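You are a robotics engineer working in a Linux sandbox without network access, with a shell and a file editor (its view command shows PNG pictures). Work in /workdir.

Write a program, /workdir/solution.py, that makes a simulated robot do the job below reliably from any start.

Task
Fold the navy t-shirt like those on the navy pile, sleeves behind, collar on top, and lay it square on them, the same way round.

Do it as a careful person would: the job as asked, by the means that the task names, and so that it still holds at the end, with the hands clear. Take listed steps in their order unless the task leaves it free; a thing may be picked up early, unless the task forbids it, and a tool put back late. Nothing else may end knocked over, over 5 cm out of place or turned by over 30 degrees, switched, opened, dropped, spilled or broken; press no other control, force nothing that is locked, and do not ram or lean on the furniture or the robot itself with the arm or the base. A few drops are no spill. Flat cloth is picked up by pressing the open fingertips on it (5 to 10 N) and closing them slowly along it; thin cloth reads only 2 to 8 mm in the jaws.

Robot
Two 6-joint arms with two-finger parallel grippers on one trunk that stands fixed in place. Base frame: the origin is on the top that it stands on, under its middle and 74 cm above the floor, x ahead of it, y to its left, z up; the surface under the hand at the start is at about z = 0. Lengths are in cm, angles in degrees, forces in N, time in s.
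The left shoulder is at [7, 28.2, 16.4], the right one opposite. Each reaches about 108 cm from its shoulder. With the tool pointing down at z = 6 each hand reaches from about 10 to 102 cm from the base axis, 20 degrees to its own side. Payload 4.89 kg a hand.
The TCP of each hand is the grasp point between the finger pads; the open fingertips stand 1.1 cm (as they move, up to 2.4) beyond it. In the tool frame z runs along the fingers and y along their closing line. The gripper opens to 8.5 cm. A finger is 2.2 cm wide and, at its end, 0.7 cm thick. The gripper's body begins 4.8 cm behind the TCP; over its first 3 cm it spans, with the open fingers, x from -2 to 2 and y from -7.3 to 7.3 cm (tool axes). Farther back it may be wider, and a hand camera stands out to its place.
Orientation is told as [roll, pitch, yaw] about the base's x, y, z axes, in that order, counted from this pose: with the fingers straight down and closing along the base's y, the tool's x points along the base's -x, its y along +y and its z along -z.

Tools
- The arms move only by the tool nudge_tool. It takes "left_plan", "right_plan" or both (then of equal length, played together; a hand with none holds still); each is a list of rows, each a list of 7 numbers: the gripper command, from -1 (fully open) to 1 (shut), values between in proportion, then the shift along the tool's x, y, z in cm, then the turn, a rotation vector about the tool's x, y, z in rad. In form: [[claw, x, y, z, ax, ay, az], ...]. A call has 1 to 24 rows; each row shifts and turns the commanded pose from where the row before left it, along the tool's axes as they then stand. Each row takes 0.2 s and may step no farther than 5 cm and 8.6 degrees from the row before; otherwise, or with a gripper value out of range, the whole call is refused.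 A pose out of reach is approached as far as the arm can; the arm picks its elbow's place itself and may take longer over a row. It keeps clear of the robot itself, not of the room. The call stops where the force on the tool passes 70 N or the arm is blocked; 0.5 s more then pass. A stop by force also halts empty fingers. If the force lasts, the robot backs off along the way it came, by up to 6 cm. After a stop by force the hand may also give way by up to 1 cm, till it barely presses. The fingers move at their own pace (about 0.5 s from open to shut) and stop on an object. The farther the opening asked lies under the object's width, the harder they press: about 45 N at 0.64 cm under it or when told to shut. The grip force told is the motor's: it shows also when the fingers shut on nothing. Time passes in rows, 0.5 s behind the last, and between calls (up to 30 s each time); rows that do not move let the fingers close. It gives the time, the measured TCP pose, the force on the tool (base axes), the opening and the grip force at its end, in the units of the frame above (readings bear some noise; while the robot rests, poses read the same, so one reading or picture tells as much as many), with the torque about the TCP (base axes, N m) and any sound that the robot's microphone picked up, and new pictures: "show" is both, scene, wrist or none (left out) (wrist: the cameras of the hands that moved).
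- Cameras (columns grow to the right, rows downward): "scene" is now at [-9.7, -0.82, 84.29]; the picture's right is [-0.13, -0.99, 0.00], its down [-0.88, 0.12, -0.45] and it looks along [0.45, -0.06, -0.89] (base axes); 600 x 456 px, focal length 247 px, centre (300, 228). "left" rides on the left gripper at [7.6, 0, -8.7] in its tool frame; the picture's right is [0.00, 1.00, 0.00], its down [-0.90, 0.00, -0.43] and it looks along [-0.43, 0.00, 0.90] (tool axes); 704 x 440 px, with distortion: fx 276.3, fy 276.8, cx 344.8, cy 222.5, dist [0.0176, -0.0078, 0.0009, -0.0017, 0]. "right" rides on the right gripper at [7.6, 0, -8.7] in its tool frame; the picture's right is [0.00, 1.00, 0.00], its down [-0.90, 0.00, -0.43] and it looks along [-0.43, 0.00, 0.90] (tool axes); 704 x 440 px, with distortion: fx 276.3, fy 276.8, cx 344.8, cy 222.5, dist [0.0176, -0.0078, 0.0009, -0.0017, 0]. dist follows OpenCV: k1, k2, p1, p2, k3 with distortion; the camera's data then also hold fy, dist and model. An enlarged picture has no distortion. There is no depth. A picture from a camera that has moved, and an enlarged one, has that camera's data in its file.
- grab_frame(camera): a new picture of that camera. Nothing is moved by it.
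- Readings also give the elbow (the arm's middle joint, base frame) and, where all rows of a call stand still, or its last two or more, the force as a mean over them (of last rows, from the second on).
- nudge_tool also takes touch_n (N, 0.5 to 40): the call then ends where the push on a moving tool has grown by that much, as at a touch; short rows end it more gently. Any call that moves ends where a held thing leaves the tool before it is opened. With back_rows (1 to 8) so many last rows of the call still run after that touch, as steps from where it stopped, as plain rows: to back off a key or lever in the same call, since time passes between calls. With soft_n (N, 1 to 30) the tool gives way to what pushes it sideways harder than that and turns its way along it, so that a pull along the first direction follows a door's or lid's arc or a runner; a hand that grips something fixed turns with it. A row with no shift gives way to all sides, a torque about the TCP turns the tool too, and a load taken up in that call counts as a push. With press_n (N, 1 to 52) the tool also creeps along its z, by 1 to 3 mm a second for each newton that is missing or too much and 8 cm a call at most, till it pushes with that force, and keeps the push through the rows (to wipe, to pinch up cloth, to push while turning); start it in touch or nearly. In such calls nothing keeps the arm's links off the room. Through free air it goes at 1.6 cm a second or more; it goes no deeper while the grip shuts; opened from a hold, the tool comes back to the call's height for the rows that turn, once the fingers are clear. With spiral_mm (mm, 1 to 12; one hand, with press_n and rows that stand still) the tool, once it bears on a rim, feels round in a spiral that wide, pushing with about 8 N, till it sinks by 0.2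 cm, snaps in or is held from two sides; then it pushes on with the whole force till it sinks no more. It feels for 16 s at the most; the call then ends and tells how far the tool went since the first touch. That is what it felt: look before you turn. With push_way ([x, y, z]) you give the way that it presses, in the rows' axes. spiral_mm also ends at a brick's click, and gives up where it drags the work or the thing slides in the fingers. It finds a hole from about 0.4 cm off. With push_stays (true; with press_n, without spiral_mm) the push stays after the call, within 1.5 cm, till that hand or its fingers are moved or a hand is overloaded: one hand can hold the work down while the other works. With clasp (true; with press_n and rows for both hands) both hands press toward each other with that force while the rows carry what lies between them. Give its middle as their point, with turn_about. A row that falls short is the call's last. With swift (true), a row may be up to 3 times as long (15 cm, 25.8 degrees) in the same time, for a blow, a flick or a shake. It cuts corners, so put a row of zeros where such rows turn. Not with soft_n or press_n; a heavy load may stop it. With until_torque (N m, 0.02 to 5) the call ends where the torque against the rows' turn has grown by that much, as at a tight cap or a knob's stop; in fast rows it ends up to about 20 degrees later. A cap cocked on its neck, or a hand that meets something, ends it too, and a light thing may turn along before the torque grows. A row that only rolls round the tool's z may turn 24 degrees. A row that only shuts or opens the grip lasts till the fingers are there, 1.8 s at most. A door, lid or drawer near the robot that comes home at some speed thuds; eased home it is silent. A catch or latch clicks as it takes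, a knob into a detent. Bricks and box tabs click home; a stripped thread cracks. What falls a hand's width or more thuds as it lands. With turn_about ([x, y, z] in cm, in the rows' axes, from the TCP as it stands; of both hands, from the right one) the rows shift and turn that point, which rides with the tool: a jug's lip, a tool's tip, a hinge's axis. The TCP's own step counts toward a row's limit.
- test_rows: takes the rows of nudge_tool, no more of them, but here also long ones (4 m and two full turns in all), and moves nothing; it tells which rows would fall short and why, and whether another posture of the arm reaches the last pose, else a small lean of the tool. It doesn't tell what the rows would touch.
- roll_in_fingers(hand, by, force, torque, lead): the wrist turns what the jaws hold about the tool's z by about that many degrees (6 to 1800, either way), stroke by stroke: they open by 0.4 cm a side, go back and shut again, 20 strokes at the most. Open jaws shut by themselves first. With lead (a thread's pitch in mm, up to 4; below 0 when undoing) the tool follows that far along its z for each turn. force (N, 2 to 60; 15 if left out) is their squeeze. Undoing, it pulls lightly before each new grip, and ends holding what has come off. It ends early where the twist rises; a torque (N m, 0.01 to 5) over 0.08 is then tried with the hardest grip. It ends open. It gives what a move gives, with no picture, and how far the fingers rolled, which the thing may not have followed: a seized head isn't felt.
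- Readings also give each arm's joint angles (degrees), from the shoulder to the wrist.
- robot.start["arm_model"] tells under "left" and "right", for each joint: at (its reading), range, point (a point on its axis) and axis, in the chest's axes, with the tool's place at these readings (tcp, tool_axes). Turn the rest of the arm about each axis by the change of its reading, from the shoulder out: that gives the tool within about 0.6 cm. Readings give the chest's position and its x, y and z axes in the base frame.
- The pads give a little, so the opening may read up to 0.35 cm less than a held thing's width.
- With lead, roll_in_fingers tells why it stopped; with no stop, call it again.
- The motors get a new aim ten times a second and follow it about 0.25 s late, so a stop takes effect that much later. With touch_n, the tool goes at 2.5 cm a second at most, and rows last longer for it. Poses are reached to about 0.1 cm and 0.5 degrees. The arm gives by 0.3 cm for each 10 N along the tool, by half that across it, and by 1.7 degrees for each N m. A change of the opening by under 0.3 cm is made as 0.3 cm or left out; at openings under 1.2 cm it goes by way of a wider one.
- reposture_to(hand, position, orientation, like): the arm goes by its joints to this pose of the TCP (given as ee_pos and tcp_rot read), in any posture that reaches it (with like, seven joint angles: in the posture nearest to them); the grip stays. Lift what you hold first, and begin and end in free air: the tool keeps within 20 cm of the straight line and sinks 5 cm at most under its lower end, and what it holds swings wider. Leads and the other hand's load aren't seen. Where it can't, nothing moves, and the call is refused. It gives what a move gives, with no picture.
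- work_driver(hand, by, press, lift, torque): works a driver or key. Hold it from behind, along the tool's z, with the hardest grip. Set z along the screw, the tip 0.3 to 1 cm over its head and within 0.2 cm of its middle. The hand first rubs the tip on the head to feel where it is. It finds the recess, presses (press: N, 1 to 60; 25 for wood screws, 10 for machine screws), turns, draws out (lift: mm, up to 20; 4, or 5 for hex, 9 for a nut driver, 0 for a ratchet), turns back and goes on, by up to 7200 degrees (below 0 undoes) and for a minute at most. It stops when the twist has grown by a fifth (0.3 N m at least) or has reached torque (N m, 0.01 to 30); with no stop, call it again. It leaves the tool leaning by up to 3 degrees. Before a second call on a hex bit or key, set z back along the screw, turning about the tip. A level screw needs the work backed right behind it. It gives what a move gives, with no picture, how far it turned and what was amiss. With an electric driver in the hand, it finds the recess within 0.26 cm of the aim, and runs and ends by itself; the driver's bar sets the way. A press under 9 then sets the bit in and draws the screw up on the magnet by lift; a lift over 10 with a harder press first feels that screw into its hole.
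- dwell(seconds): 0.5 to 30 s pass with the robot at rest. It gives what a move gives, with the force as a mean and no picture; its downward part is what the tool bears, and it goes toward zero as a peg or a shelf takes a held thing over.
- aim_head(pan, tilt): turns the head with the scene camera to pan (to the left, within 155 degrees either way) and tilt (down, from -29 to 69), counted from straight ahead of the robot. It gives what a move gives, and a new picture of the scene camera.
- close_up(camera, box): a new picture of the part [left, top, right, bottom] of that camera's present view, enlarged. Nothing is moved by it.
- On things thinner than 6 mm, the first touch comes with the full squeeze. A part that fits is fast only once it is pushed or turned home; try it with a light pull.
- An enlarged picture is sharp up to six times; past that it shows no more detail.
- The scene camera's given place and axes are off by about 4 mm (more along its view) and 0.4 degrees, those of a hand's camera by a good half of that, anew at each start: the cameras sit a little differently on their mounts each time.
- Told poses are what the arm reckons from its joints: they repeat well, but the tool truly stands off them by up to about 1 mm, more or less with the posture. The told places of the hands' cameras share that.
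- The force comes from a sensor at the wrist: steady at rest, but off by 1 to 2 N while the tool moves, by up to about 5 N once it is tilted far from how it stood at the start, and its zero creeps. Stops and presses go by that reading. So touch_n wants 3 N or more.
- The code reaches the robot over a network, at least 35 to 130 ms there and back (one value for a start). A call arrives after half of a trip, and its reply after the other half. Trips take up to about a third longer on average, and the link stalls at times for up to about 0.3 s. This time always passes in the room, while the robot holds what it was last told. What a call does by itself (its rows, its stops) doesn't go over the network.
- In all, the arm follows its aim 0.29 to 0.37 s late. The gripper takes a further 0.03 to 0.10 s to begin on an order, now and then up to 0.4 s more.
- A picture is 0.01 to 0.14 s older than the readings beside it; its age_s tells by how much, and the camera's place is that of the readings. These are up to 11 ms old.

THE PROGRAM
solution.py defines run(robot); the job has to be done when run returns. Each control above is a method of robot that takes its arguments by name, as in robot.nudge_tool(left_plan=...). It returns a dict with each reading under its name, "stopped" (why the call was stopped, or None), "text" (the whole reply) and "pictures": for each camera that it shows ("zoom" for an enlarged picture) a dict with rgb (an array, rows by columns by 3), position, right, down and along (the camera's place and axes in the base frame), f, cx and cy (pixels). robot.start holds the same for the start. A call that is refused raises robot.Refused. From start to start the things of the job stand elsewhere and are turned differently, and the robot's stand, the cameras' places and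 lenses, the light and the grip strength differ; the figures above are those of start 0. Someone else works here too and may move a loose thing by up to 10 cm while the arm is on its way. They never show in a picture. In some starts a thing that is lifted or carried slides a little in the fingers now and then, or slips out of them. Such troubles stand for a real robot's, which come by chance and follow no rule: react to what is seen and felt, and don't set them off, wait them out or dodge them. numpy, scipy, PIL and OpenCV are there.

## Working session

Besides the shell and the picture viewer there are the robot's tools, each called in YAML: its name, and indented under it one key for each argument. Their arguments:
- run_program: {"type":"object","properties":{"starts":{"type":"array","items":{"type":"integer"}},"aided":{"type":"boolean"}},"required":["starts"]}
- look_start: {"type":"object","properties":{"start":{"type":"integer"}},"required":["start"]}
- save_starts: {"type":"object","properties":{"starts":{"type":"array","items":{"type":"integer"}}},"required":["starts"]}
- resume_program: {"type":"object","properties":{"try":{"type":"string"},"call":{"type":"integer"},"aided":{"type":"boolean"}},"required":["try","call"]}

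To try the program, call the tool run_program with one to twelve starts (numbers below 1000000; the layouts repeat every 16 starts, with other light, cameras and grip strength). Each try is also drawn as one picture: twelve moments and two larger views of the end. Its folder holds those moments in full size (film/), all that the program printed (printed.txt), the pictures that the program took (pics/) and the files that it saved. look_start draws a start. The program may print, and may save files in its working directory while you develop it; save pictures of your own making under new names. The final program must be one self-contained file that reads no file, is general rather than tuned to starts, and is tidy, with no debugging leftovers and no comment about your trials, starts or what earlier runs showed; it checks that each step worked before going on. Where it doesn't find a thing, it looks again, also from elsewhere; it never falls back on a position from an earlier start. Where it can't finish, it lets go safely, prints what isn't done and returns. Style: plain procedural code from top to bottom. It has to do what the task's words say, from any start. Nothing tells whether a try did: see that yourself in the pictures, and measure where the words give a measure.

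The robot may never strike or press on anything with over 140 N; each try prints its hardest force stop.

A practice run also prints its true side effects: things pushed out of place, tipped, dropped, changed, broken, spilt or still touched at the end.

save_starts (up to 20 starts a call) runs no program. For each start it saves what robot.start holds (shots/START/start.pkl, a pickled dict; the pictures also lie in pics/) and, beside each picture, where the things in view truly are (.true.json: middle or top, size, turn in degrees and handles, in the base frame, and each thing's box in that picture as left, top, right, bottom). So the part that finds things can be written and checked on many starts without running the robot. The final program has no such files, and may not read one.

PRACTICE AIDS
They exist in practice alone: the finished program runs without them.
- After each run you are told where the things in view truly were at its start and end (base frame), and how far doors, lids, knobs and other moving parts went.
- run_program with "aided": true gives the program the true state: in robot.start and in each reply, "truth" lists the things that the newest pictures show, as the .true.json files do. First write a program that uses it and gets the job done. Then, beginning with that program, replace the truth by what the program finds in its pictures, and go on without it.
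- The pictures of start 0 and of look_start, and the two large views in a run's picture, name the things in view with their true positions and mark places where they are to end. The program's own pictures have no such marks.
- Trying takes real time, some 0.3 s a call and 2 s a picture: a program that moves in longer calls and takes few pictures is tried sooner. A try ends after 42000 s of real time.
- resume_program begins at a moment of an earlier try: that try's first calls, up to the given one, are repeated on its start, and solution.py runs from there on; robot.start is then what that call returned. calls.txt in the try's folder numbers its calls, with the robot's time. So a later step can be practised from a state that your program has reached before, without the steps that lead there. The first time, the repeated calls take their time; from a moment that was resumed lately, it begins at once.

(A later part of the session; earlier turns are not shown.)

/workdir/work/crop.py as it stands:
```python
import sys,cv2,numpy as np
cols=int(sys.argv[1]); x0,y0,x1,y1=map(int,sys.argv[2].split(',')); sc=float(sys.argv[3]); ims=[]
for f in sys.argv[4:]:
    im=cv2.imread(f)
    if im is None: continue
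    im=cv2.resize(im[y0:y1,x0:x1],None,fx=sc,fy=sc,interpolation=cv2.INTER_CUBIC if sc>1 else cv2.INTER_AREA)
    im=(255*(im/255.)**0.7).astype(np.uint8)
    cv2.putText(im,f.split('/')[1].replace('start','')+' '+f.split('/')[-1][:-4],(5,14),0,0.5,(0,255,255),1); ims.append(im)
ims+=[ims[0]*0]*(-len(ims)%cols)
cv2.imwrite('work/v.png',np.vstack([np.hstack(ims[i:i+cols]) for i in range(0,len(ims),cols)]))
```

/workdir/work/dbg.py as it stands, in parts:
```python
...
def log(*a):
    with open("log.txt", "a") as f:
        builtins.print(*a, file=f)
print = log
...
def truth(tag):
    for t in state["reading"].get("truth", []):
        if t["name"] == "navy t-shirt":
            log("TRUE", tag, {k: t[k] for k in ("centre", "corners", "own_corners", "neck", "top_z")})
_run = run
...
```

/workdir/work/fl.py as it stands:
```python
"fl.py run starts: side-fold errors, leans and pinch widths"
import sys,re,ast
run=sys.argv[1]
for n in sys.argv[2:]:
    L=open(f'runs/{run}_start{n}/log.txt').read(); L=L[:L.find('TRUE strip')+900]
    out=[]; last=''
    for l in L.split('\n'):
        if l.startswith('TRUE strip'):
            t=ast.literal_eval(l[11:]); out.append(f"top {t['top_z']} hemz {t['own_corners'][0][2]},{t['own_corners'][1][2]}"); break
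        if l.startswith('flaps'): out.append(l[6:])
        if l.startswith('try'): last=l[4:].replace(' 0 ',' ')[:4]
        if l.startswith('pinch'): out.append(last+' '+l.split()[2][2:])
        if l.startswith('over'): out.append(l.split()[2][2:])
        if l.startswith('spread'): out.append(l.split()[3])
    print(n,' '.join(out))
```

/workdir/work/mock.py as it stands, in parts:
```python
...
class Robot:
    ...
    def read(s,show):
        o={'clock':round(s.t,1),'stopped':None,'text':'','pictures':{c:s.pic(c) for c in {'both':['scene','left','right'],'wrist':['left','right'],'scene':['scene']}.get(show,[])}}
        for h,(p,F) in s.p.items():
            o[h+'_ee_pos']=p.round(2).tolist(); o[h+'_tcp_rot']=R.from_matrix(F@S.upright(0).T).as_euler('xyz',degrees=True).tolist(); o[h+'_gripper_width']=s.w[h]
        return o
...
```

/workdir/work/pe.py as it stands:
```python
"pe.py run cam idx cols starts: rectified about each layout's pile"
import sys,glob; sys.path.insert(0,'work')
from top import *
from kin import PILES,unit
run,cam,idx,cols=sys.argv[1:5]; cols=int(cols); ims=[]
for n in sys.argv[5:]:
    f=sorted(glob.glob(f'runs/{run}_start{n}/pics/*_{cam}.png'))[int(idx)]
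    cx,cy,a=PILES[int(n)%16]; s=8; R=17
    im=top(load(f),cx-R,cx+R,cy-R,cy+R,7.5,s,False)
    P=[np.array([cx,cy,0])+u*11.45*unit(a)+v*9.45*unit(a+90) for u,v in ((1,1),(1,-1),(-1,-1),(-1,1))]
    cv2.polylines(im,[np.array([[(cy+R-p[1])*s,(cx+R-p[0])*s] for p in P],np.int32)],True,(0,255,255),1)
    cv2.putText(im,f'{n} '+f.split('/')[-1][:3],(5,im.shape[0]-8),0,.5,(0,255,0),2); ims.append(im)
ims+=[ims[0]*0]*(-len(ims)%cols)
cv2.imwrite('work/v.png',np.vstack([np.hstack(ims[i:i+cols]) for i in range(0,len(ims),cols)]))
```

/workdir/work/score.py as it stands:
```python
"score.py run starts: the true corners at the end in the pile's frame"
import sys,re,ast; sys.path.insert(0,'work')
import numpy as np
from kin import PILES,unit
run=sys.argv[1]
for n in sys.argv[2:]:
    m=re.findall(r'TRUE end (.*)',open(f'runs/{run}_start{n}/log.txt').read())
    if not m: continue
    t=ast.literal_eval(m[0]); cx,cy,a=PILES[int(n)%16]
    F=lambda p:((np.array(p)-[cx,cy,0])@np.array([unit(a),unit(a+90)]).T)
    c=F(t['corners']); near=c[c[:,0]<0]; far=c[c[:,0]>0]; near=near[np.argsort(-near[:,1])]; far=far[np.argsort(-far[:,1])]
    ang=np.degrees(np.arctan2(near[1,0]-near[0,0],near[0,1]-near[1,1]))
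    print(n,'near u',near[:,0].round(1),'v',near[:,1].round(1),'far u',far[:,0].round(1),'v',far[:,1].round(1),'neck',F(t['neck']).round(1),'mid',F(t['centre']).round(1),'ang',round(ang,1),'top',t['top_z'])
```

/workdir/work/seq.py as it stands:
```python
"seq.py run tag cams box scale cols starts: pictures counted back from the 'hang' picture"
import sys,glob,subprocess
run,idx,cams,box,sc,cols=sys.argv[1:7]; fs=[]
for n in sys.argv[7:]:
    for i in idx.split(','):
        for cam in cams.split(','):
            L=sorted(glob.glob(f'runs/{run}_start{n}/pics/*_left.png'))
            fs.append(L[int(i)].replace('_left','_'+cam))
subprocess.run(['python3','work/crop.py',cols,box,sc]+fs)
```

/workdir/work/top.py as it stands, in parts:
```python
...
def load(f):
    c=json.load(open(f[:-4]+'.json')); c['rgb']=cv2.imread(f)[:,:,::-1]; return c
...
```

```bash
cd /workdir && cat > work/an.sh <<'E'
R=$1; shift
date; python3 work/score.py $R $*; python3 work/fl.py $R $*
for s in $*; do echo "== $s $(head -1 runs/${R}_start$s/log.txt | cut -d' ' -f2-) | $(grep -E '^pinch' runs/${R}_start$s/log.txt | tail -n +3 | cut -d' ' -f3 | tr '\n' ' ') $(grep -E '^(Not|final|   stopped)' runs/${R}_start$s/log.txt | grep -v 'row 3 (left' | cut -c1-110 | tr '\n' ' ')"; done
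python3 work/pg.py $R 4 $*; cp work/v.png work/v1.png
python3 work/pe.py $R right -1 4 $*
E
sh work/an.sh 022 0 1 2 4 5 7 9 10 11 12 13 14; cat runs/022_start14/log.txt | cut -c1-200
```

```text
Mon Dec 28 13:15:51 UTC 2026
0 near u [-10.7 -10.1] v [ 9.  -9.9] far u [7.7 9. ] v [ 9.8 -8.2] neck [9.4 0.7] mid [-1.3  0.1] ang 1.9 top 10.1
1 near u [-9.2 -8.9] v [  8.5 -10.5] far u [ 9.8 10.6] v [ 9.8 -9.1] neck [11.  -0.2] mid [-0.1 -0.4] ang 1.2 top 9.8
2 near u [-10.3  -9.7] v [11.5 -7.2] far u [8.9 9.6] v [12.2 -5.8] neck [9.1 1.8] mid [-0.9  2.4] ang 1.8 top 10.5
4 near u [ -9.9 -11.5] v [ 9.6 -9.2] far u [8.2 8.9] v [  9.7 -10. ] neck [9.1 0. ] mid [-1.6 -0.1] ang -4.9 top 10.0
5 near u [-9.7 -8.6] v [  8.3 -10.4] far u [ 9.8 11.2] v [ 9.8 -7.4] neck [9.  0.9] mid [-0.4 -0.5] ang 3.3 top 10.0
7 near u [-11.2  -9.6] v [  8.4 -10.3] far u [7.8 9.5] v [10.  -8.3] neck [8.4 0.8] mid [-1.8  0. ] ang 5.0 top 10.2
9 near u [-8.9 -8. ] v [  8.8 -10. ] far u [ 9.6 10. ] v [ 9.  -9.1] neck [10.7  0.9] mid [ 0.  -0.7] ang 2.7 top 9.8
10 near u [-10.7 -11.3] v [  8.8 -10. ] far u [8.9 8.6] v [ 8.5 -9.3] neck [9.4 0.4] mid [-1.6 -0.7] ang -1.8 top 10.0
11 near u [-9.2 -9.9] v [10.  -8.8] far u [10.5  8.8] v [ 9.1 -8.9] neck [6.3 0.3] mid [-0.5  0.2] ang -2.3 top 10.9
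12 near u [-10.   -9.6] v [ 9.1 -9.6] far u [10.1  8.9] v [ 8.2 -8.8] neck [9.1 0.5] mid [-1.  -0.3] ang 1.0 top 10.1
13 near u [-9.6 -9.6] v [ 9.4 -9.6] far u [10.2 10.9] v [ 8.9 -8.4] neck [ 9.3 -0.1] mid [-0.6 -0.2] ang 0.1 top 10.6
0 [ 6.8 15.4] 0 le 0.28,0.28 0.28,0.28 [-1.3 -1.3] [ 5.9 15.1] 0 ri 0.23,0.37 0.23,0.37 [-0.4 -1.1] top 2.9 hemz 2.9,1.6
1 [ 6.9 15.5] 33 l 0.31,0.24 0.37,0.24 [-0.8 -1.5] [ 6.5 15.1] 0 ri 0.24,0.37 0.24,0.37 [ 0.4 -0.8] top 2.5 hemz 1.8,1.8
2 [ 6.9 15.5] 0 le 0.4,0.29 0.4,0.29 [-0.7 -1.4] [ 6.6 15.1] 0 ri 0.24,0.32 0.24,0.32 [-0.2 -1.5] top 2.7 hemz 1.5,1.8
4 [ 6.8 15.5] 12 l 0.41,0.27 0.35,0.32 [-0.6 -0.9] [ 6.7 15.7] 0 ri 0.32,0.41 0.32,0.41 [-0.2 -1.1] top 2.2 hemz 1.8,1.9
5 [ 6.8 15.3] 0 le 0.28,0.28 0.28,0.28 [-0.6 -0.8] [ 6.6 15.6] 12 r 0.31,0.36 0.36,0.36 [-1.2 -1.1] top 2.4 hemz 2.2,1.5
7 [ 7.  15.7] 0 le 0.35,0.28 0.35,0.24 [-1.  -1.6] [ 6.4 15.3] 0 ri 0.24,0.35 0.24,0.32 [-0.6 -0.7] top 2.6 hemz 2.4,1.8
9 [ 6.8 15.5] 30 l 0.0,0.24 [ 6.8 13.7] 33 l 0.32,0.24 0.32,0.24 [-0.5 -0. ] [ 6.7 16.5] 0 ri 0.32,0.36 0.32,0.36 [-0.2 -1.4] top 2.2 hemz 1.7,1.7
10 [ 6.8 15.3] 0 le 0.32,0.24 0.32,0.24 [-1.  -0.7] [ 6.1 15.7] 0 ri 0.32,0.41 0.32,0.41 [-1.8 -1.6] top 2.7 hemz 2.4,1.8
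11 [ 6.8 15.5] 0 le 0.32,0.32 0.32,0.32 [-0.9 -1.5] [ 6.3 15.1] [ 6.9 15.4] 0 ri 0.28,0.4 0.28,0.4 [-0.3 -1.6] top 2.9 hemz 1.8,1.8
12 [ 7.  15.4] 12 l 0.24,0.24 0.24,0.24 [-1.3 -0.4] [ 6.1 16.1] 0 ri 0.24,0.29 0.29,0.29 [-0.9 -1.3] top 2.8 hemz 2.2,1.0
13 [ 6.7 15.4] 0 le 0.37,0.24 0.37,0.24 [-0.6 -1.2] [ 6.5 15.3] 0 ri 0.27,0.41 0.27,0.41 [-0.4 -1.4] top 2.6 hemz 1.9,1.7
== 0 {'hst': 0, 'hpu': 2.0, 'hph': 0.2, 'hfw': 0.8} | w=0.44,0.28 w=0.85,0.81  final 0.8 0.3 
== 1 {'b': 7.3} | w=0.27,0.31 w=0.75,0.85  final 1.5 1.2 
== 2 {'hst': 0, 'hpu': 2.0, 'hph': 0.2, 'hfw': 0.8, 'b': 7.3} | w=0.32,0.32 w=0.84,0.84  final 0.8 0.3 
== 4 {} | w=0.35,0.32 w=0.97,0.81  Not done: the t-shirt does not lie chest up on the pile 
== 5 {'set': 2.8} | w=0.39,0.48 w=0.84,0.87  Not done: the t-shirt does not lie chest up on the pile 
== 7 {'hst': 0, 'hpu': 2.0, 'hph': 0.2, 'hfw': 0.8} | w=0.32,0.32 w=0.91,0.8  final 1.1 1.4 
== 9 {'hst': 0, 'hpu': 2.0, 'hph': 0.2, 'hfw': 0.8, 'b': 7.3, 'epu': 3.4} | w=0.32,0.36 w=0.32,0.4 w=0.84,0.8  final 0.7 1.0 
== 10 {'b': 7.3, 'epu': 3.4, 'eh': 2.1} | w=0.32,0.32 w=0.84,0.84  final 1.0 0.9 
== 11 {'hst': 0, 'hpu': 2.0, 'hph': 0.2, 'hfw': 0.8, 'sw': 3.5} | w=0.32,0.36 w=0.96,0.84  final 0.9 0.9 
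== 12 {'sw': 3.5} | w=0.32,0.32 w=0.77,0.77  final 0.5 0.3 
== 13 {'hst': 0, 'hpu': 1.2, 'hph': 0.2, 'hfw': 0.8, 'set': 2.8} | w=0.31,0.31 w=0.85,0.82  Not done: the t-shirt does not lie chest up on the pile 
== 14 {'b': 7.0, 'sw': 3.5} |  Not done: a side of the t-shirt could not be folded in 
14 {'b': 7.0, 'sw': 3.5}
shape [ 23.9 -20.3   0. ] -18.4 22.1 18.4 [10.33 10.82] 0.915
height 6.3 print 32.1 [-4.4  2. ]
shirt [37.3 11.8  0. ] 0.5 1534
flaps [ 6.7 15.2]
gap 36.1
side 1 [15.3 28.   0. ] [48.6 37.2  0. ] [ 6.7 15.2]
try 0 0 left
   no: left hand would fall short: row 2, 3, 4, 5, 6, 7, 8, 9, 12 (row 2: the arm would meet the robot's body; short by 7.9 cm and 0.0 degrees; another posture of the arm reache
try 12 0 left
   no: left hand would fall short: row 2, 3, 4, 5, 6, 7, 8 (row 2: the arm would meet the robot's body; short by 4.7 cm and 0.0 degrees; another posture of the arm reaches the l
try 22 0 left
   no: left hand would fall short: row 2, 3, 4, 5 (row 2: the arm would meet the robot's body; short by 1.7 cm and 0.0 degrees; another posture of the arm reaches the last pose)
try 30 0 left
wrong left 0.0
wrong right 0.0
pinch t=15.1 w=0.4,0.31 z=2.77,2.64 
over t=18.0 w=0.4,0.31 z=3.44,3.13 
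flaps [-0.7 -1.2]
flaps [ 6.4 15.1]
gap 4.5
side -1 [15.2 -3.7  0. ] [ 48.6 -12.7   0. ] [ 6.4 15.1]
try 0 0 right
wrong right 6.8
flaps [ 6.1 15. ]
gap 4.9
side -1 [15.2 -3.3  0. ] [ 48.3 -12.4   0. ] [ 6.1 15. ]
try 0 0 right
wrong right 9.4
flaps [ 6.1 15. ]
gap 4.8
side -1 [15.2 -3.4  0. ] [ 48.3 -12.4   0. ] [ 6.1 15. ]
try 0 0 right
wrong right 8.1
flaps [ 6. 15.]
gap 4.8
side -1 [15.3 -3.3  0. ] [ 48.2 -12.5   0. ] [ 6. 15.]
try 0 0 right
wrong right 8.3
flaps [ 6.1 15. ]
Not done: a side of the t-shirt could not be folded inTraceback (most recent call last):
  File "/workdir/work/fl.py", line 13, in <module>
    if l.startswith('over'): out.append(l.split()[2][2:])
                                        ~~~~~~~~~^^^
IndexError: list index out of range
```

View /workdir/work/v.png

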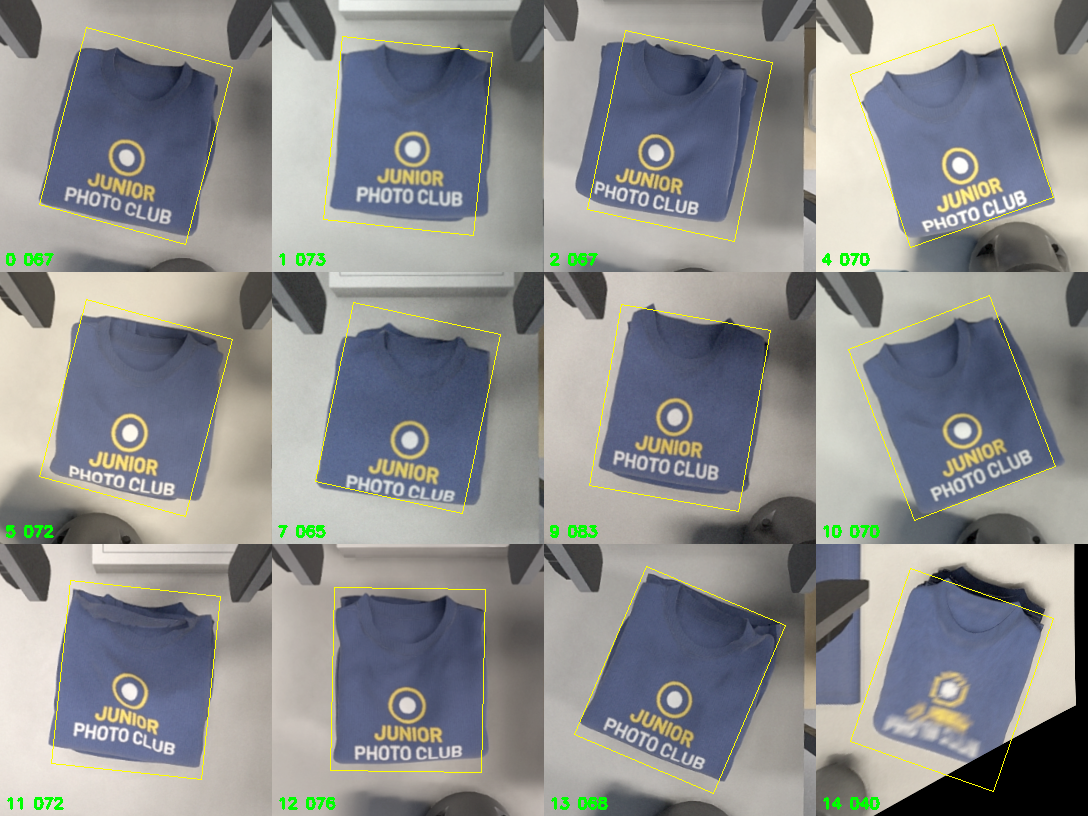

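View /workdir/work/v1.png

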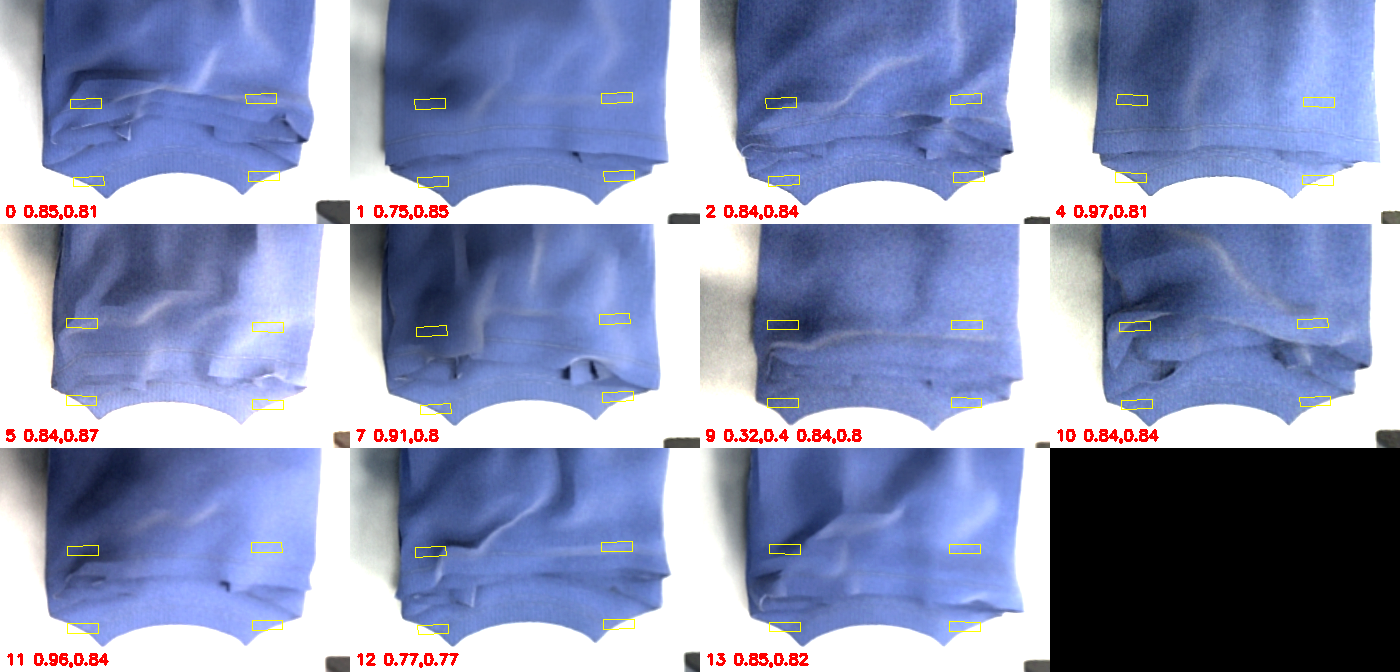

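```bash
cd /workdir && for s in 2 4 5 13 11 9; do echo == $s; grep -E "^(shape|height|scene|neck|end pose|laid|hang|final)" runs/022_start$s/log.txt | cut -c1-120; done; python3 work/seq.py 022 -2,-1 left,right 130,80,574,440 0.55 8 1 2 4 5 7 9 10 11 12 13
```

```text
== 2
shape [ 34.9 -39.4   0. ] -11.3 22.2 18.5 [10.37 10.84] 0.914
height 5.7 print 34.2 [-4.4  1.6]
shape [47.5  1.3  0. ] 1.3 23.6 20.3 [10.56 11.59] 0.903
shape [47.4  0.3  0. ] -180.0 23.2 20.2 [11.54 10.36] 0.905
shape [ 34.8 -39.4   0. ] -11.5 22.2 18.5 [10.34 10.84] 0.912
scene pile [ 33.5 -38.8   0. ] -11.1 23.3 18.3
shape [47.4  0.3  0. ] -180.0 23.2 20.2 [11.54 10.36] 0.905
neck [ 5.1 -5.2] 2.5 1.1
end pose 0
hang t=84.7 w=0.79,0.84 z=27.95,27.9 
scene pile [ 33.8 -37.1   0. ] -9.9 23.1 14.8
end pose 0
laid t=93.2 w=0.79,0.84 z=10.01,9.94 
shape [ 35.3 -38.    0. ] 169.0 20.6 19.6 [9.68 9.36] 0.897
height 8.8 print 19.3 [-4.5  2. ]
final 0.8 0.3
== 4
shape [ 25.9 -32.7   0. ] 19.5 22.0 18.4 [10.35 10.82] 0.918
height 5.6 print 30.0 [-4.3 -2. ]
shape [47.4  7.1  0. ] 2.4 23.6 20.4 [10.58 11.51] 0.897
shape [47.5  6.4  0. ] 179.2 23.1 20.7 [11.23 10.53] 0.89
shape [ 26.  -32.7   0. ] 19.8 22.1 18.4 [10.32 10.84] 0.914
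scene pile [44.6  6.5  0. ] -0.9 21.4 18.0
scene pile [ 25.5 -32.7   0. ] 19.9 21.5 18.6
shape [47.5  6.4  0. ] 179.2 23.1 20.7 [11.23 10.53] 0.89
neck [ 4.1 -6.2] 0.0 0.1
end pose 0
hang t=89.8 w=0.89,0.76 z=28.53,28.48 
scene pile [ 25.3 -32.7   0. ] 19.8 22.1 18.5
end pose 0
laid t=98.3 w=0.89,0.81 z=10.03,9.91 
shape [ 25.9 -33.1   0. ] -163.5 21.2 19.6 [9.78 9.38] 0.87
height 8.6 print 14.4 [-4.  -1.4]
== 5
shape [ 29.4 -47.9   0. ] -14.0 22.1 18.4 [10.31 10.83] 0.913
height 5.7 print 33.4 [-4.5  1.7]
shape [48.1 -7.   0. ] 2.6 23.0 19.6 [10.26 11.26] 0.909
shape [48.7 -7.4  0. ] 176.4 23.0 19.4 [11.12 10.34] 0.896
shape [ 29.4 -47.9   0. ] -14.0 22.1 18.4 [10.32 10.82] 0.913
scene pile [45.  -7.3  0. ] -2.0 20.5 16.6
shape [48.7 -7.4  0. ] 176.4 23.0 19.4 [11.12 10.34] 0.896
neck [ 4.5 -5.8] 1.9 4.0
end pose 15
hang t=90.1 w=0.76,0.84 z=28.57,28.54 
scene pile [ 68.6 -10.1   0. ] 0.0 10.4 21.6
scene pile [ 28.9 -44.1   0. ] -13.6 21.7 9.3
end pose 15
laid t=98.3 w=0.67,0.81 z=10.1,10.11 
shape [ 30.  -48.6   0. ] 171.1 20.4 19.0 [9.92 8.92] 0.893
height 9.1 print 14.8 [-4.3  1.5]
== 13
shape [ 32.8 -40.5   0. ] -23.1 22.2 18.5 [10.37 10.87] 0.91
height 5.8 print 33.7 [-4.4  2.3]
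shape [47.8  1.5  0. ] 1.0 23.2 20.3 [10.4  11.35] 0.897
shape [47.8  0.4  0. ] -180.0 22.8 20.2 [11.2  10.39] 0.91
shape [ 32.8 -40.5   0. ] -23.1 22.2 18.5 [10.35 10.87] 0.91
scene pile [ 31.4 -40.9   0. ] -21.0 23.0 18.0
shape [47.8  0.4  0. ] -180.0 22.8 20.2 [11.2  10.39] 0.91
neck [ 4.2 -6. ] -0.0 -0.7
end pose 15
hang t=84.2 w=0.82,0.75 z=28.37,28.46 
scene pile [ 31.6 -39.8   0. ] -20.6 23.3 15.7
end pose 15
laid t=92.2 w=0.75,0.75 z=10.24,10.12 
shape [ 33.3 -41.1   0. ] 158.1 20.9 19.8 [10.21  9.13] 0.886
height 8.5 print 15.6 [-4.2  2.5]
== 11
shape [ 38.3 -39.3   0. ] -5.7 22.2 18.4 [10.34 10.88] 0.912
height 5.2 print 33.0 [-4.5  1. ]
shape [47.4 -1.7  0. ] 1.2 23.8 20.1 [10.7  11.69] 0.9
shape [47.4 -2.8  0. ] 179.1 23.6 19.8 [11.56 10.7 ] 0.914
shape [ 38.3 -39.4   0. ] -4.9 22.3 18.4 [10.31 10.92] 0.911
scene pile [ 36.8 -40.5   0. ] -5.1 23.2 18.3
shape [47.4 -2.8  0. ] 179.1 23.6 19.8 [11.56 10.7 ] 0.914
neck [ 4.7 -5.7] 0.9 2.1
end pose 0
hang t=92.6 w=0.92,0.8 z=28.61,28.6 
scene pile [ 36.8 -40.5   0. ] -5.3 23.1 18.2
end pose 0
laid t=100.5 w=0.92,0.84 z=9.88,9.78 
shape [ 38.4 -39.2   0. ] -6.8 20.0 19.3 [9.35 9.76] 0.916
height 8.6 print 26.4 [-4.4  1.7]
final 0.9 0.9
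== 9
shape [ 27.6 -25.4   0. ] -9.5 22.1 18.3 [10.27 10.81] 0.911
height 5.4 print 31.0 [-4.4  1.4]
shape [48.1 13.3  0. ] 3.5 23.3 19.5 [10.3  11.52] 0.909
shape [48.9 12.6  0. ] 179.0 23.1 19.4 [11.32 10.51] 0.904
shape [ 27.6 -25.4   0. ] -9.5 22.1 18.3 [10.29 10.81] 0.915
scene pile [ 26.6 -25.3   0. ] -9.3 22.8 18.1
shape [48.9 12.6  0. ] 179.0 23.1 19.4 [11.32 10.51] 0.904
neck [ 3.3 -7. ] -0.7 2.3
end pose 0
hang t=98.2 w=0.8,0.8 z=27.59,27.66 
scene pile [ 26.7 -25.3   0. ] -9.5 22.6 17.8
end pose 0
laid t=106.5 w=0.8,0.8 z=9.9,9.69 
shape [ 28.5 -26.1   0. ] -10.5 21.2 18.2 [ 9.91 10.32] 0.913
height 9.1 print 23.5 [-4.3  2.3]
final 0.7 1.0
```

View /workdir/work/v.png

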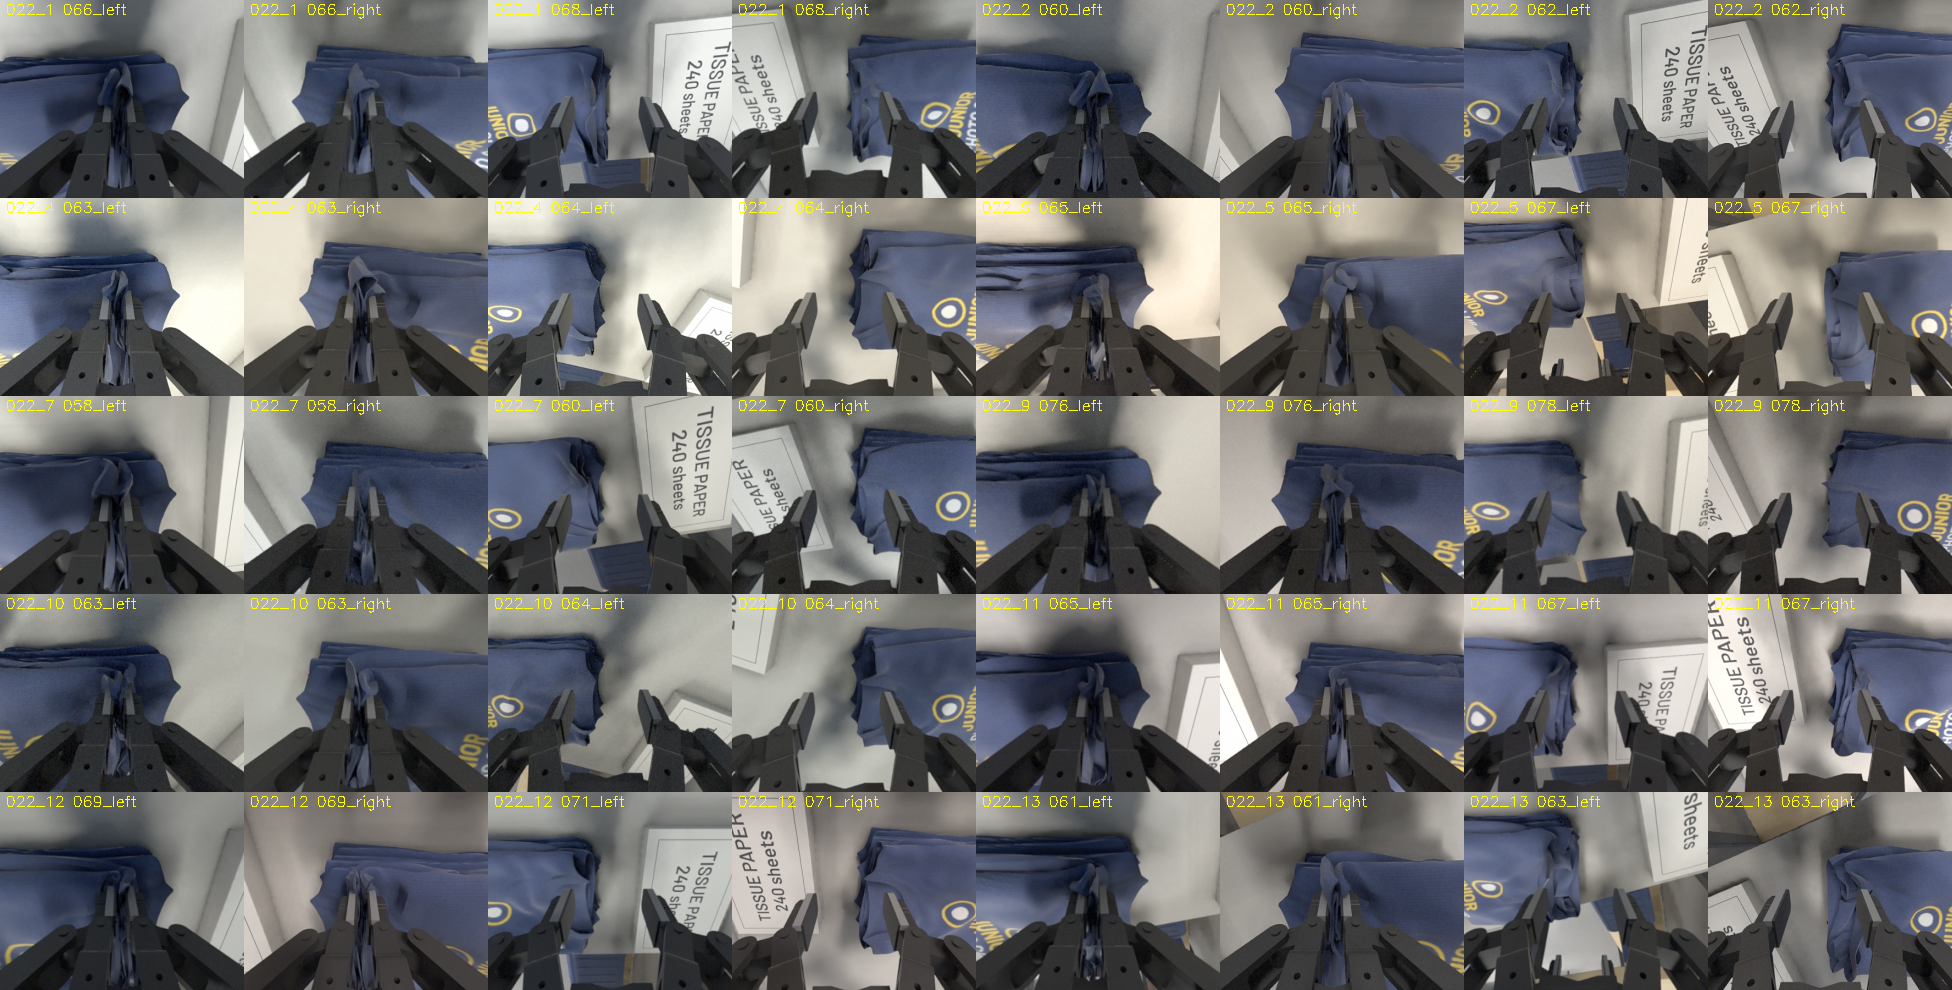

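```bash
cd /workdir && cat work/score.py; cat > work/ln.py <<'E'
"ln.py run starts: length and hem setback before and after the transfer"
import sys,re,numpy as np
run=sys.argv[1]; A=[]
for n in sys.argv[2:]:
    T={}; lg=open(f'runs/{run}_start{n}/log.txt').read()
    for l in lg.splitlines():
        if l.startswith('TRUE'): T[l.split()[1]]=eval(l[l.index('{'):])
    if 'end' not in T: continue
    o=[]
    for k in ('packet','spun','end'):
        t=T[k]; c=np.array(t['corners'])[:,:2]; nk=np.array(t['neck'])[:2]; d=np.linalg.norm(c-nk,axis=1); i=np.argsort(d)
        f=c[i[2:]].mean(0); u=(c[i[:2]].mean(0)-f); u/=np.linalg.norm(u); oc=np.array(t['own_corners'])[:,:2]
        o+=[(nk-f)@u+1.3,(nk-oc[:2].mean(0))@u,(nk-oc[2:].mean(0))@u,(nk-np.array(t['centre'])[:2])@u]
    sh=re.findall(r'shape .*\] \S+ (\S+) (\S+) \[',lg)
    A.append(o); print(n.rjust(3),' | '.join('L %.1f hem %.1f cuff %.1f mid %.1f'%tuple(o[i:i+4]) for i in (0,4,8)),sh[-2][0],sh[-1],lg.splitlines()[0][3:60])
print(np.round(np.median(A,0),1))
E
python3 work/ln.py 021 0 1 3 4 6 8 10 11 13 15; python3 work/ln.py 022 0 1 2 4 5 7 9 10 12 13; python3 work/ln.py 019 0 1 2 3 4 5 6 7 8 9 10 11 12 13 14 15 2>/dev/null || ls runs | grep 019; python3 - <<'E'
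import json,glob
for f in glob.glob('/workdir/shots/0/pics/*scene*.true.json'):
    for t in json.load(open(f)) if isinstance(json.load(open(f)),list) else json.load(open(f))['things']:
        if 'navy' in t['name']: print(t)
E
```

```text
"score.py run starts: the true corners at the end in the pile's frame"
import sys,re,ast; sys.path.insert(0,'work')
import numpy as np
from kin import PILES,unit
run=sys.argv[1]
for n in sys.argv[2:]:
    m=re.findall(r'TRUE end (.*)',open(f'runs/{run}_start{n}/log.txt').read())
    if not m: continue
    t=ast.literal_eval(m[0]); cx,cy,a=PILES[int(n)%16]
    F=lambda p:((np.array(p)-[cx,cy,0])@np.array([unit(a),unit(a+90)]).T)
    c=F(t['corners']); near=c[c[:,0]<0]; far=c[c[:,0]>0]; near=near[np.argsort(-near[:,1])]; far=far[np.argsort(-far[:,1])]
    ang=np.degrees(np.arctan2(near[1,0]-near[0,0],near[0,1]-near[1,1]))
    print(n,'near u',near[:,0].round(1),'v',near[:,1].round(1),'far u',far[:,0].round(1),'v',far[:,1].round(1),'neck',F(t['neck']).round(1),'mid',F(t['centre']).round(1),'ang',round(ang,1),'top',t['top_z'])
  0 L 23.1 hem 3.0 cuff 8.5 mid 12.2 | L 22.7 hem 2.8 cuff 8.3 mid 11.8 | L 21.9 hem 1.6 cuff 9.7 mid 10.8 23.6 ('21.4', '19.3') 'ss': 0, 'lo': -1.5}
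  1 L 22.7 hem 2.1 cuff 8.5 mid 11.7 | L 22.4 hem 2.2 cuff 8.6 mid 11.6 | L 20.9 hem 1.0 cuff 8.9 mid 10.6 22.9 ('22.3', '18.8') 'eh': 1.7, 'epu': 2.6, 'eph': 0.0, 'efw': 1.0}
  3 L 22.9 hem 3.0 cuff 9.4 mid 12.1 | L 22.7 hem 2.9 cuff 9.2 mid 11.9 | L 21.4 hem 1.3 cuff 10.1 mid 10.9 24.0 ('21.1', '18.9') 'ss': 0}
  4 L 23.1 hem 3.0 cuff 8.4 mid 12.2 | L 23.1 hem 3.1 cuff 8.5 mid 12.1 | L 21.4 hem 2.2 cuff 9.9 mid 11.2 23.8 ('20.6', '18.5') 'eh': 1.7, 'epu': 2.6, 'eph': 0.0, 'efw': 1.0, 'ss': 0}
  6 L 22.9 hem 2.2 cuff 8.4 mid 11.8 | L 22.9 hem 2.2 cuff 8.4 mid 11.8 | L 21.2 hem 1.0 cuff 9.0 mid 10.9 23.3 ('21.5', '19.2') 'lo': -1.5}
  8 L 23.1 hem 2.9 cuff 8.9 mid 12.1 | L 22.7 hem 2.7 cuff 8.6 mid 11.7 | L 20.2 hem 1.8 cuff 9.7 mid 10.6 23.1 ('20.0', '19.2') 'ss': 0}
 10 L 23.3 hem 2.8 cuff 8.7 mid 12.2 | L 23.1 hem 2.8 cuff 8.6 mid 12.0 | L 22.3 hem 1.7 cuff 9.7 mid 11.2 23.2 ('21.5', '19.1') {'eh': 1.7, 'epu': 2.6, 'eph': 0.0, 'efw': 1.0, 'lo': -1.
 11 L 23.3 hem 3.1 cuff 8.5 mid 12.2 | L 23.1 hem 3.1 cuff 8.4 mid 11.9 | L 21.5 hem 2.1 cuff 10.0 mid 11.0 23.8 ('21.9', '19.0') {'eh': 1.7, 'epu': 2.6, 'eph': 0.0, 'efw': 1.0, 'ss': 0, 
 13 L 23.0 hem 2.5 cuff 8.6 mid 12.0 | L 22.7 hem 2.4 cuff 8.4 mid 11.7 | L 21.5 hem 1.6 cuff 9.7 mid 11.0 23.8 ('21.9', '19.7') {'sg': 0.45, 'lo': -1.5}
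 15 L 23.3 hem 2.4 cuff 8.5 mid 12.0 | L 23.2 hem 2.4 cuff 8.4 mid 11.9 | L 20.7 hem 0.8 cuff 8.9 mid 10.3 23.3 ('20.3', '18.7') {'sg': 0.18}
[23.1  2.9  8.5 12.1 22.8  2.7  8.5 11.9 21.4  1.6  9.7 10.9]
  0 L 23.0 hem 3.0 cuff 8.7 mid 12.1 | L 22.6 hem 2.7 cuff 8.4 mid 11.7 | L 21.2 hem 1.7 cuff 9.3 mid 10.7 23.5 ('20.1', '19.3') 'hst': 0, 'hpu': 2.0, 'hph': 0.2, 'hfw': 0.8}
  1 L 22.9 hem 2.1 cuff 9.0 mid 11.8 | L 22.6 hem 2.0 cuff 8.9 mid 11.6 | L 21.3 hem 1.2 cuff 9.6 mid 11.0 23.1 ('21.6', '19.7') 'b': 7.3}
  2 L 22.7 hem 2.1 cuff 8.6 mid 11.9 | L 22.5 hem 2.0 cuff 8.4 mid 11.6 | L 20.4 hem 0.4 cuff 9.7 mid 10.0 23.2 ('20.6', '19.6') 'hst': 0, 'hpu': 2.0, 'hph': 0.2, 'hfw': 0.8, 'b': 7.3}
  4 L 22.3 hem 1.8 cuff 9.0 mid 11.8 | L 22.2 hem 1.8 cuff 8.8 mid 11.6 | L 21.1 hem 0.9 cuff 9.5 mid 10.7 23.1 ('21.2', '19.6') }
  5 L 22.2 hem 1.2 cuff 8.8 mid 11.4 | L 22.1 hem 1.3 cuff 8.8 mid 11.3 | L 19.5 hem -0.5 cuff 8.8 mid 9.5 23.0 ('20.4', '19.0') 'set': 2.8}
  7 L 22.2 hem 2.0 cuff 8.7 mid 11.8 | L 22.0 hem 1.8 cuff 8.4 mid 11.5 | L 20.2 hem 0.8 cuff 10.3 mid 10.3 23.4 ('20.4', '19.5') 'hst': 0, 'hpu': 2.0, 'hph': 0.2, 'hfw': 0.8}
  9 L 22.4 hem 1.7 cuff 8.8 mid 11.7 | L 22.4 hem 1.8 cuff 8.8 mid 11.6 | L 20.5 hem 1.5 cuff 9.7 mid 10.7 23.1 ('21.2', '18.2') 'hst': 0, 'hpu': 2.0, 'hph': 0.2, 'hfw': 0.8, 'b': 7.3, '
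 10 L 23.1 hem 2.9 cuff 8.7 mid 12.1 | L 23.0 hem 2.6 cuff 8.6 mid 11.9 | L 21.7 hem 1.1 cuff 10.9 mid 10.9 23.2 ('21.0', '18.7') {'b': 7.3, 'epu': 3.4, 'eh': 2.1}
 12 L 22.9 hem 2.6 cuff 8.6 mid 11.9 | L 22.8 hem 2.6 cuff 8.5 mid 11.7 | L 20.2 hem 1.2 cuff 8.5 mid 10.1 23.7 ('20.5', '18.9') {'sw': 3.5}
 13 L 22.3 hem 1.6 cuff 8.7 mid 11.6 | L 22.3 hem 1.6 cuff 8.7 mid 11.5 | L 20.2 hem -0.1 cuff 8.8 mid 9.8 22.8 ('20.9', '19.8') {'hst': 0, 'hpu': 1.2, 'hph': 0.2, 'hfw': 0.8, 'set': 2.8
[22.6  2.   8.7 11.8 22.4  1.9  8.6 11.6 20.4  1.   9.6 10.5]
  0 L 23.3 hem 2.7 cuff 8.4 mid 12.1 | L 22.8 hem 2.6 cuff 8.1 mid 11.6 | L 20.4 hem 1.0 cuff 8.0 mid 10.2 23.2 ('20.8', '18.7') 'a': 1.7, 'b': 6.6}
  1 L 23.3 hem 2.0 cuff 8.7 mid 12.0 | L 22.9 hem 1.9 cuff 8.4 mid 11.7 | L 20.0 hem 0.6 cuff 9.2 mid 10.3 23.3 ('21.1', '18.6') 'a': 1.7, 'b': 6.6, 'sw': 2.2, 'sp': 0.9, 'sc': 5}
  2 L 22.5 hem 1.3 cuff 8.6 mid 11.5 | L 22.1 hem 1.2 cuff 8.4 mid 11.2 | L 20.1 hem -0.5 cuff 10.1 mid 9.8 23.2 ('21.6', '19.4') 'a': 1.7, 'b': 6.2, 'set': 3.1}
  3 L 23.5 hem 2.9 cuff 8.7 mid 12.1 | L 23.1 hem 2.8 cuff 8.5 mid 11.9 | L 21.4 hem 1.6 cuff 9.7 mid 10.9 24.0 ('21.6', '18.4') 'a': 1.7, 'b': 6.2, 'set': 3.1, 'v': 1.4, 'hpu': 1.4}
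  4 L 23.2 hem 2.9 cuff 8.9 mid 12.2 | L 23.2 hem 3.0 cuff 8.9 mid 12.1 | L 22.0 hem 1.9 cuff 11.2 mid 11.2 24.3 ('21.7', '19.2') 'a': 1.2, 'b': 6.8, 'epu': 1.8}
019_start0
019_start1
019_start10
019_start12
019_start14
019_start2
019_start3
019_start4
019_start5
019_start7
019_start8
019_start9
{'name': 'navy t-shirt', 'centre': [38.1, 2.0, 0.2], 'corners': [[49.6, 27.2, 0.3], [15.0, 18.6, 0.2], [15.0, -14.7, 0.2], [49.6, -23.2, 0.3]], 'top_z': 0.8, 'own_corners': [[15.0, -14.7, 0.2], [15.0, 18.6, 0.2], [49.6, 27.2, 0.3], [49.6, -23.2, 0.3]], 'lies_open': 1.0, 'neck': [58.4, 2.0, 0.2], 'box': [211, 172, 338, 281]}
{'name': 'folded navy t-shirt', 'centre': [32.2, -34.9, 5.2], 'size': [18.9, 22.9, 2.1], 'yaw': -105.0, 'tilt': 0, 'foot_top_z': [4.2, 6.2], 'box': [353, 188, 403, 243]}
{'name': 'folded navy t-shirt', 'centre': [32.0, -35.4, 3.1], 'size': [18.9, 22.9, 2.1], 'yaw': -103.0, 'tilt': 0, 'foot_top_z': [1.8, 4.3], 'box': [352, 196, 401, 246]}
{'name': 'folded navy t-shirt', 'centre': [32.4, -35.9, 1.0], 'size': [18.9, 22.9, 2.1], 'yaw': -106.0, 'tilt': 0, 'foot_top_z': [-0.2, 2.2], 'box': [353, 232, 399, 248]}
```

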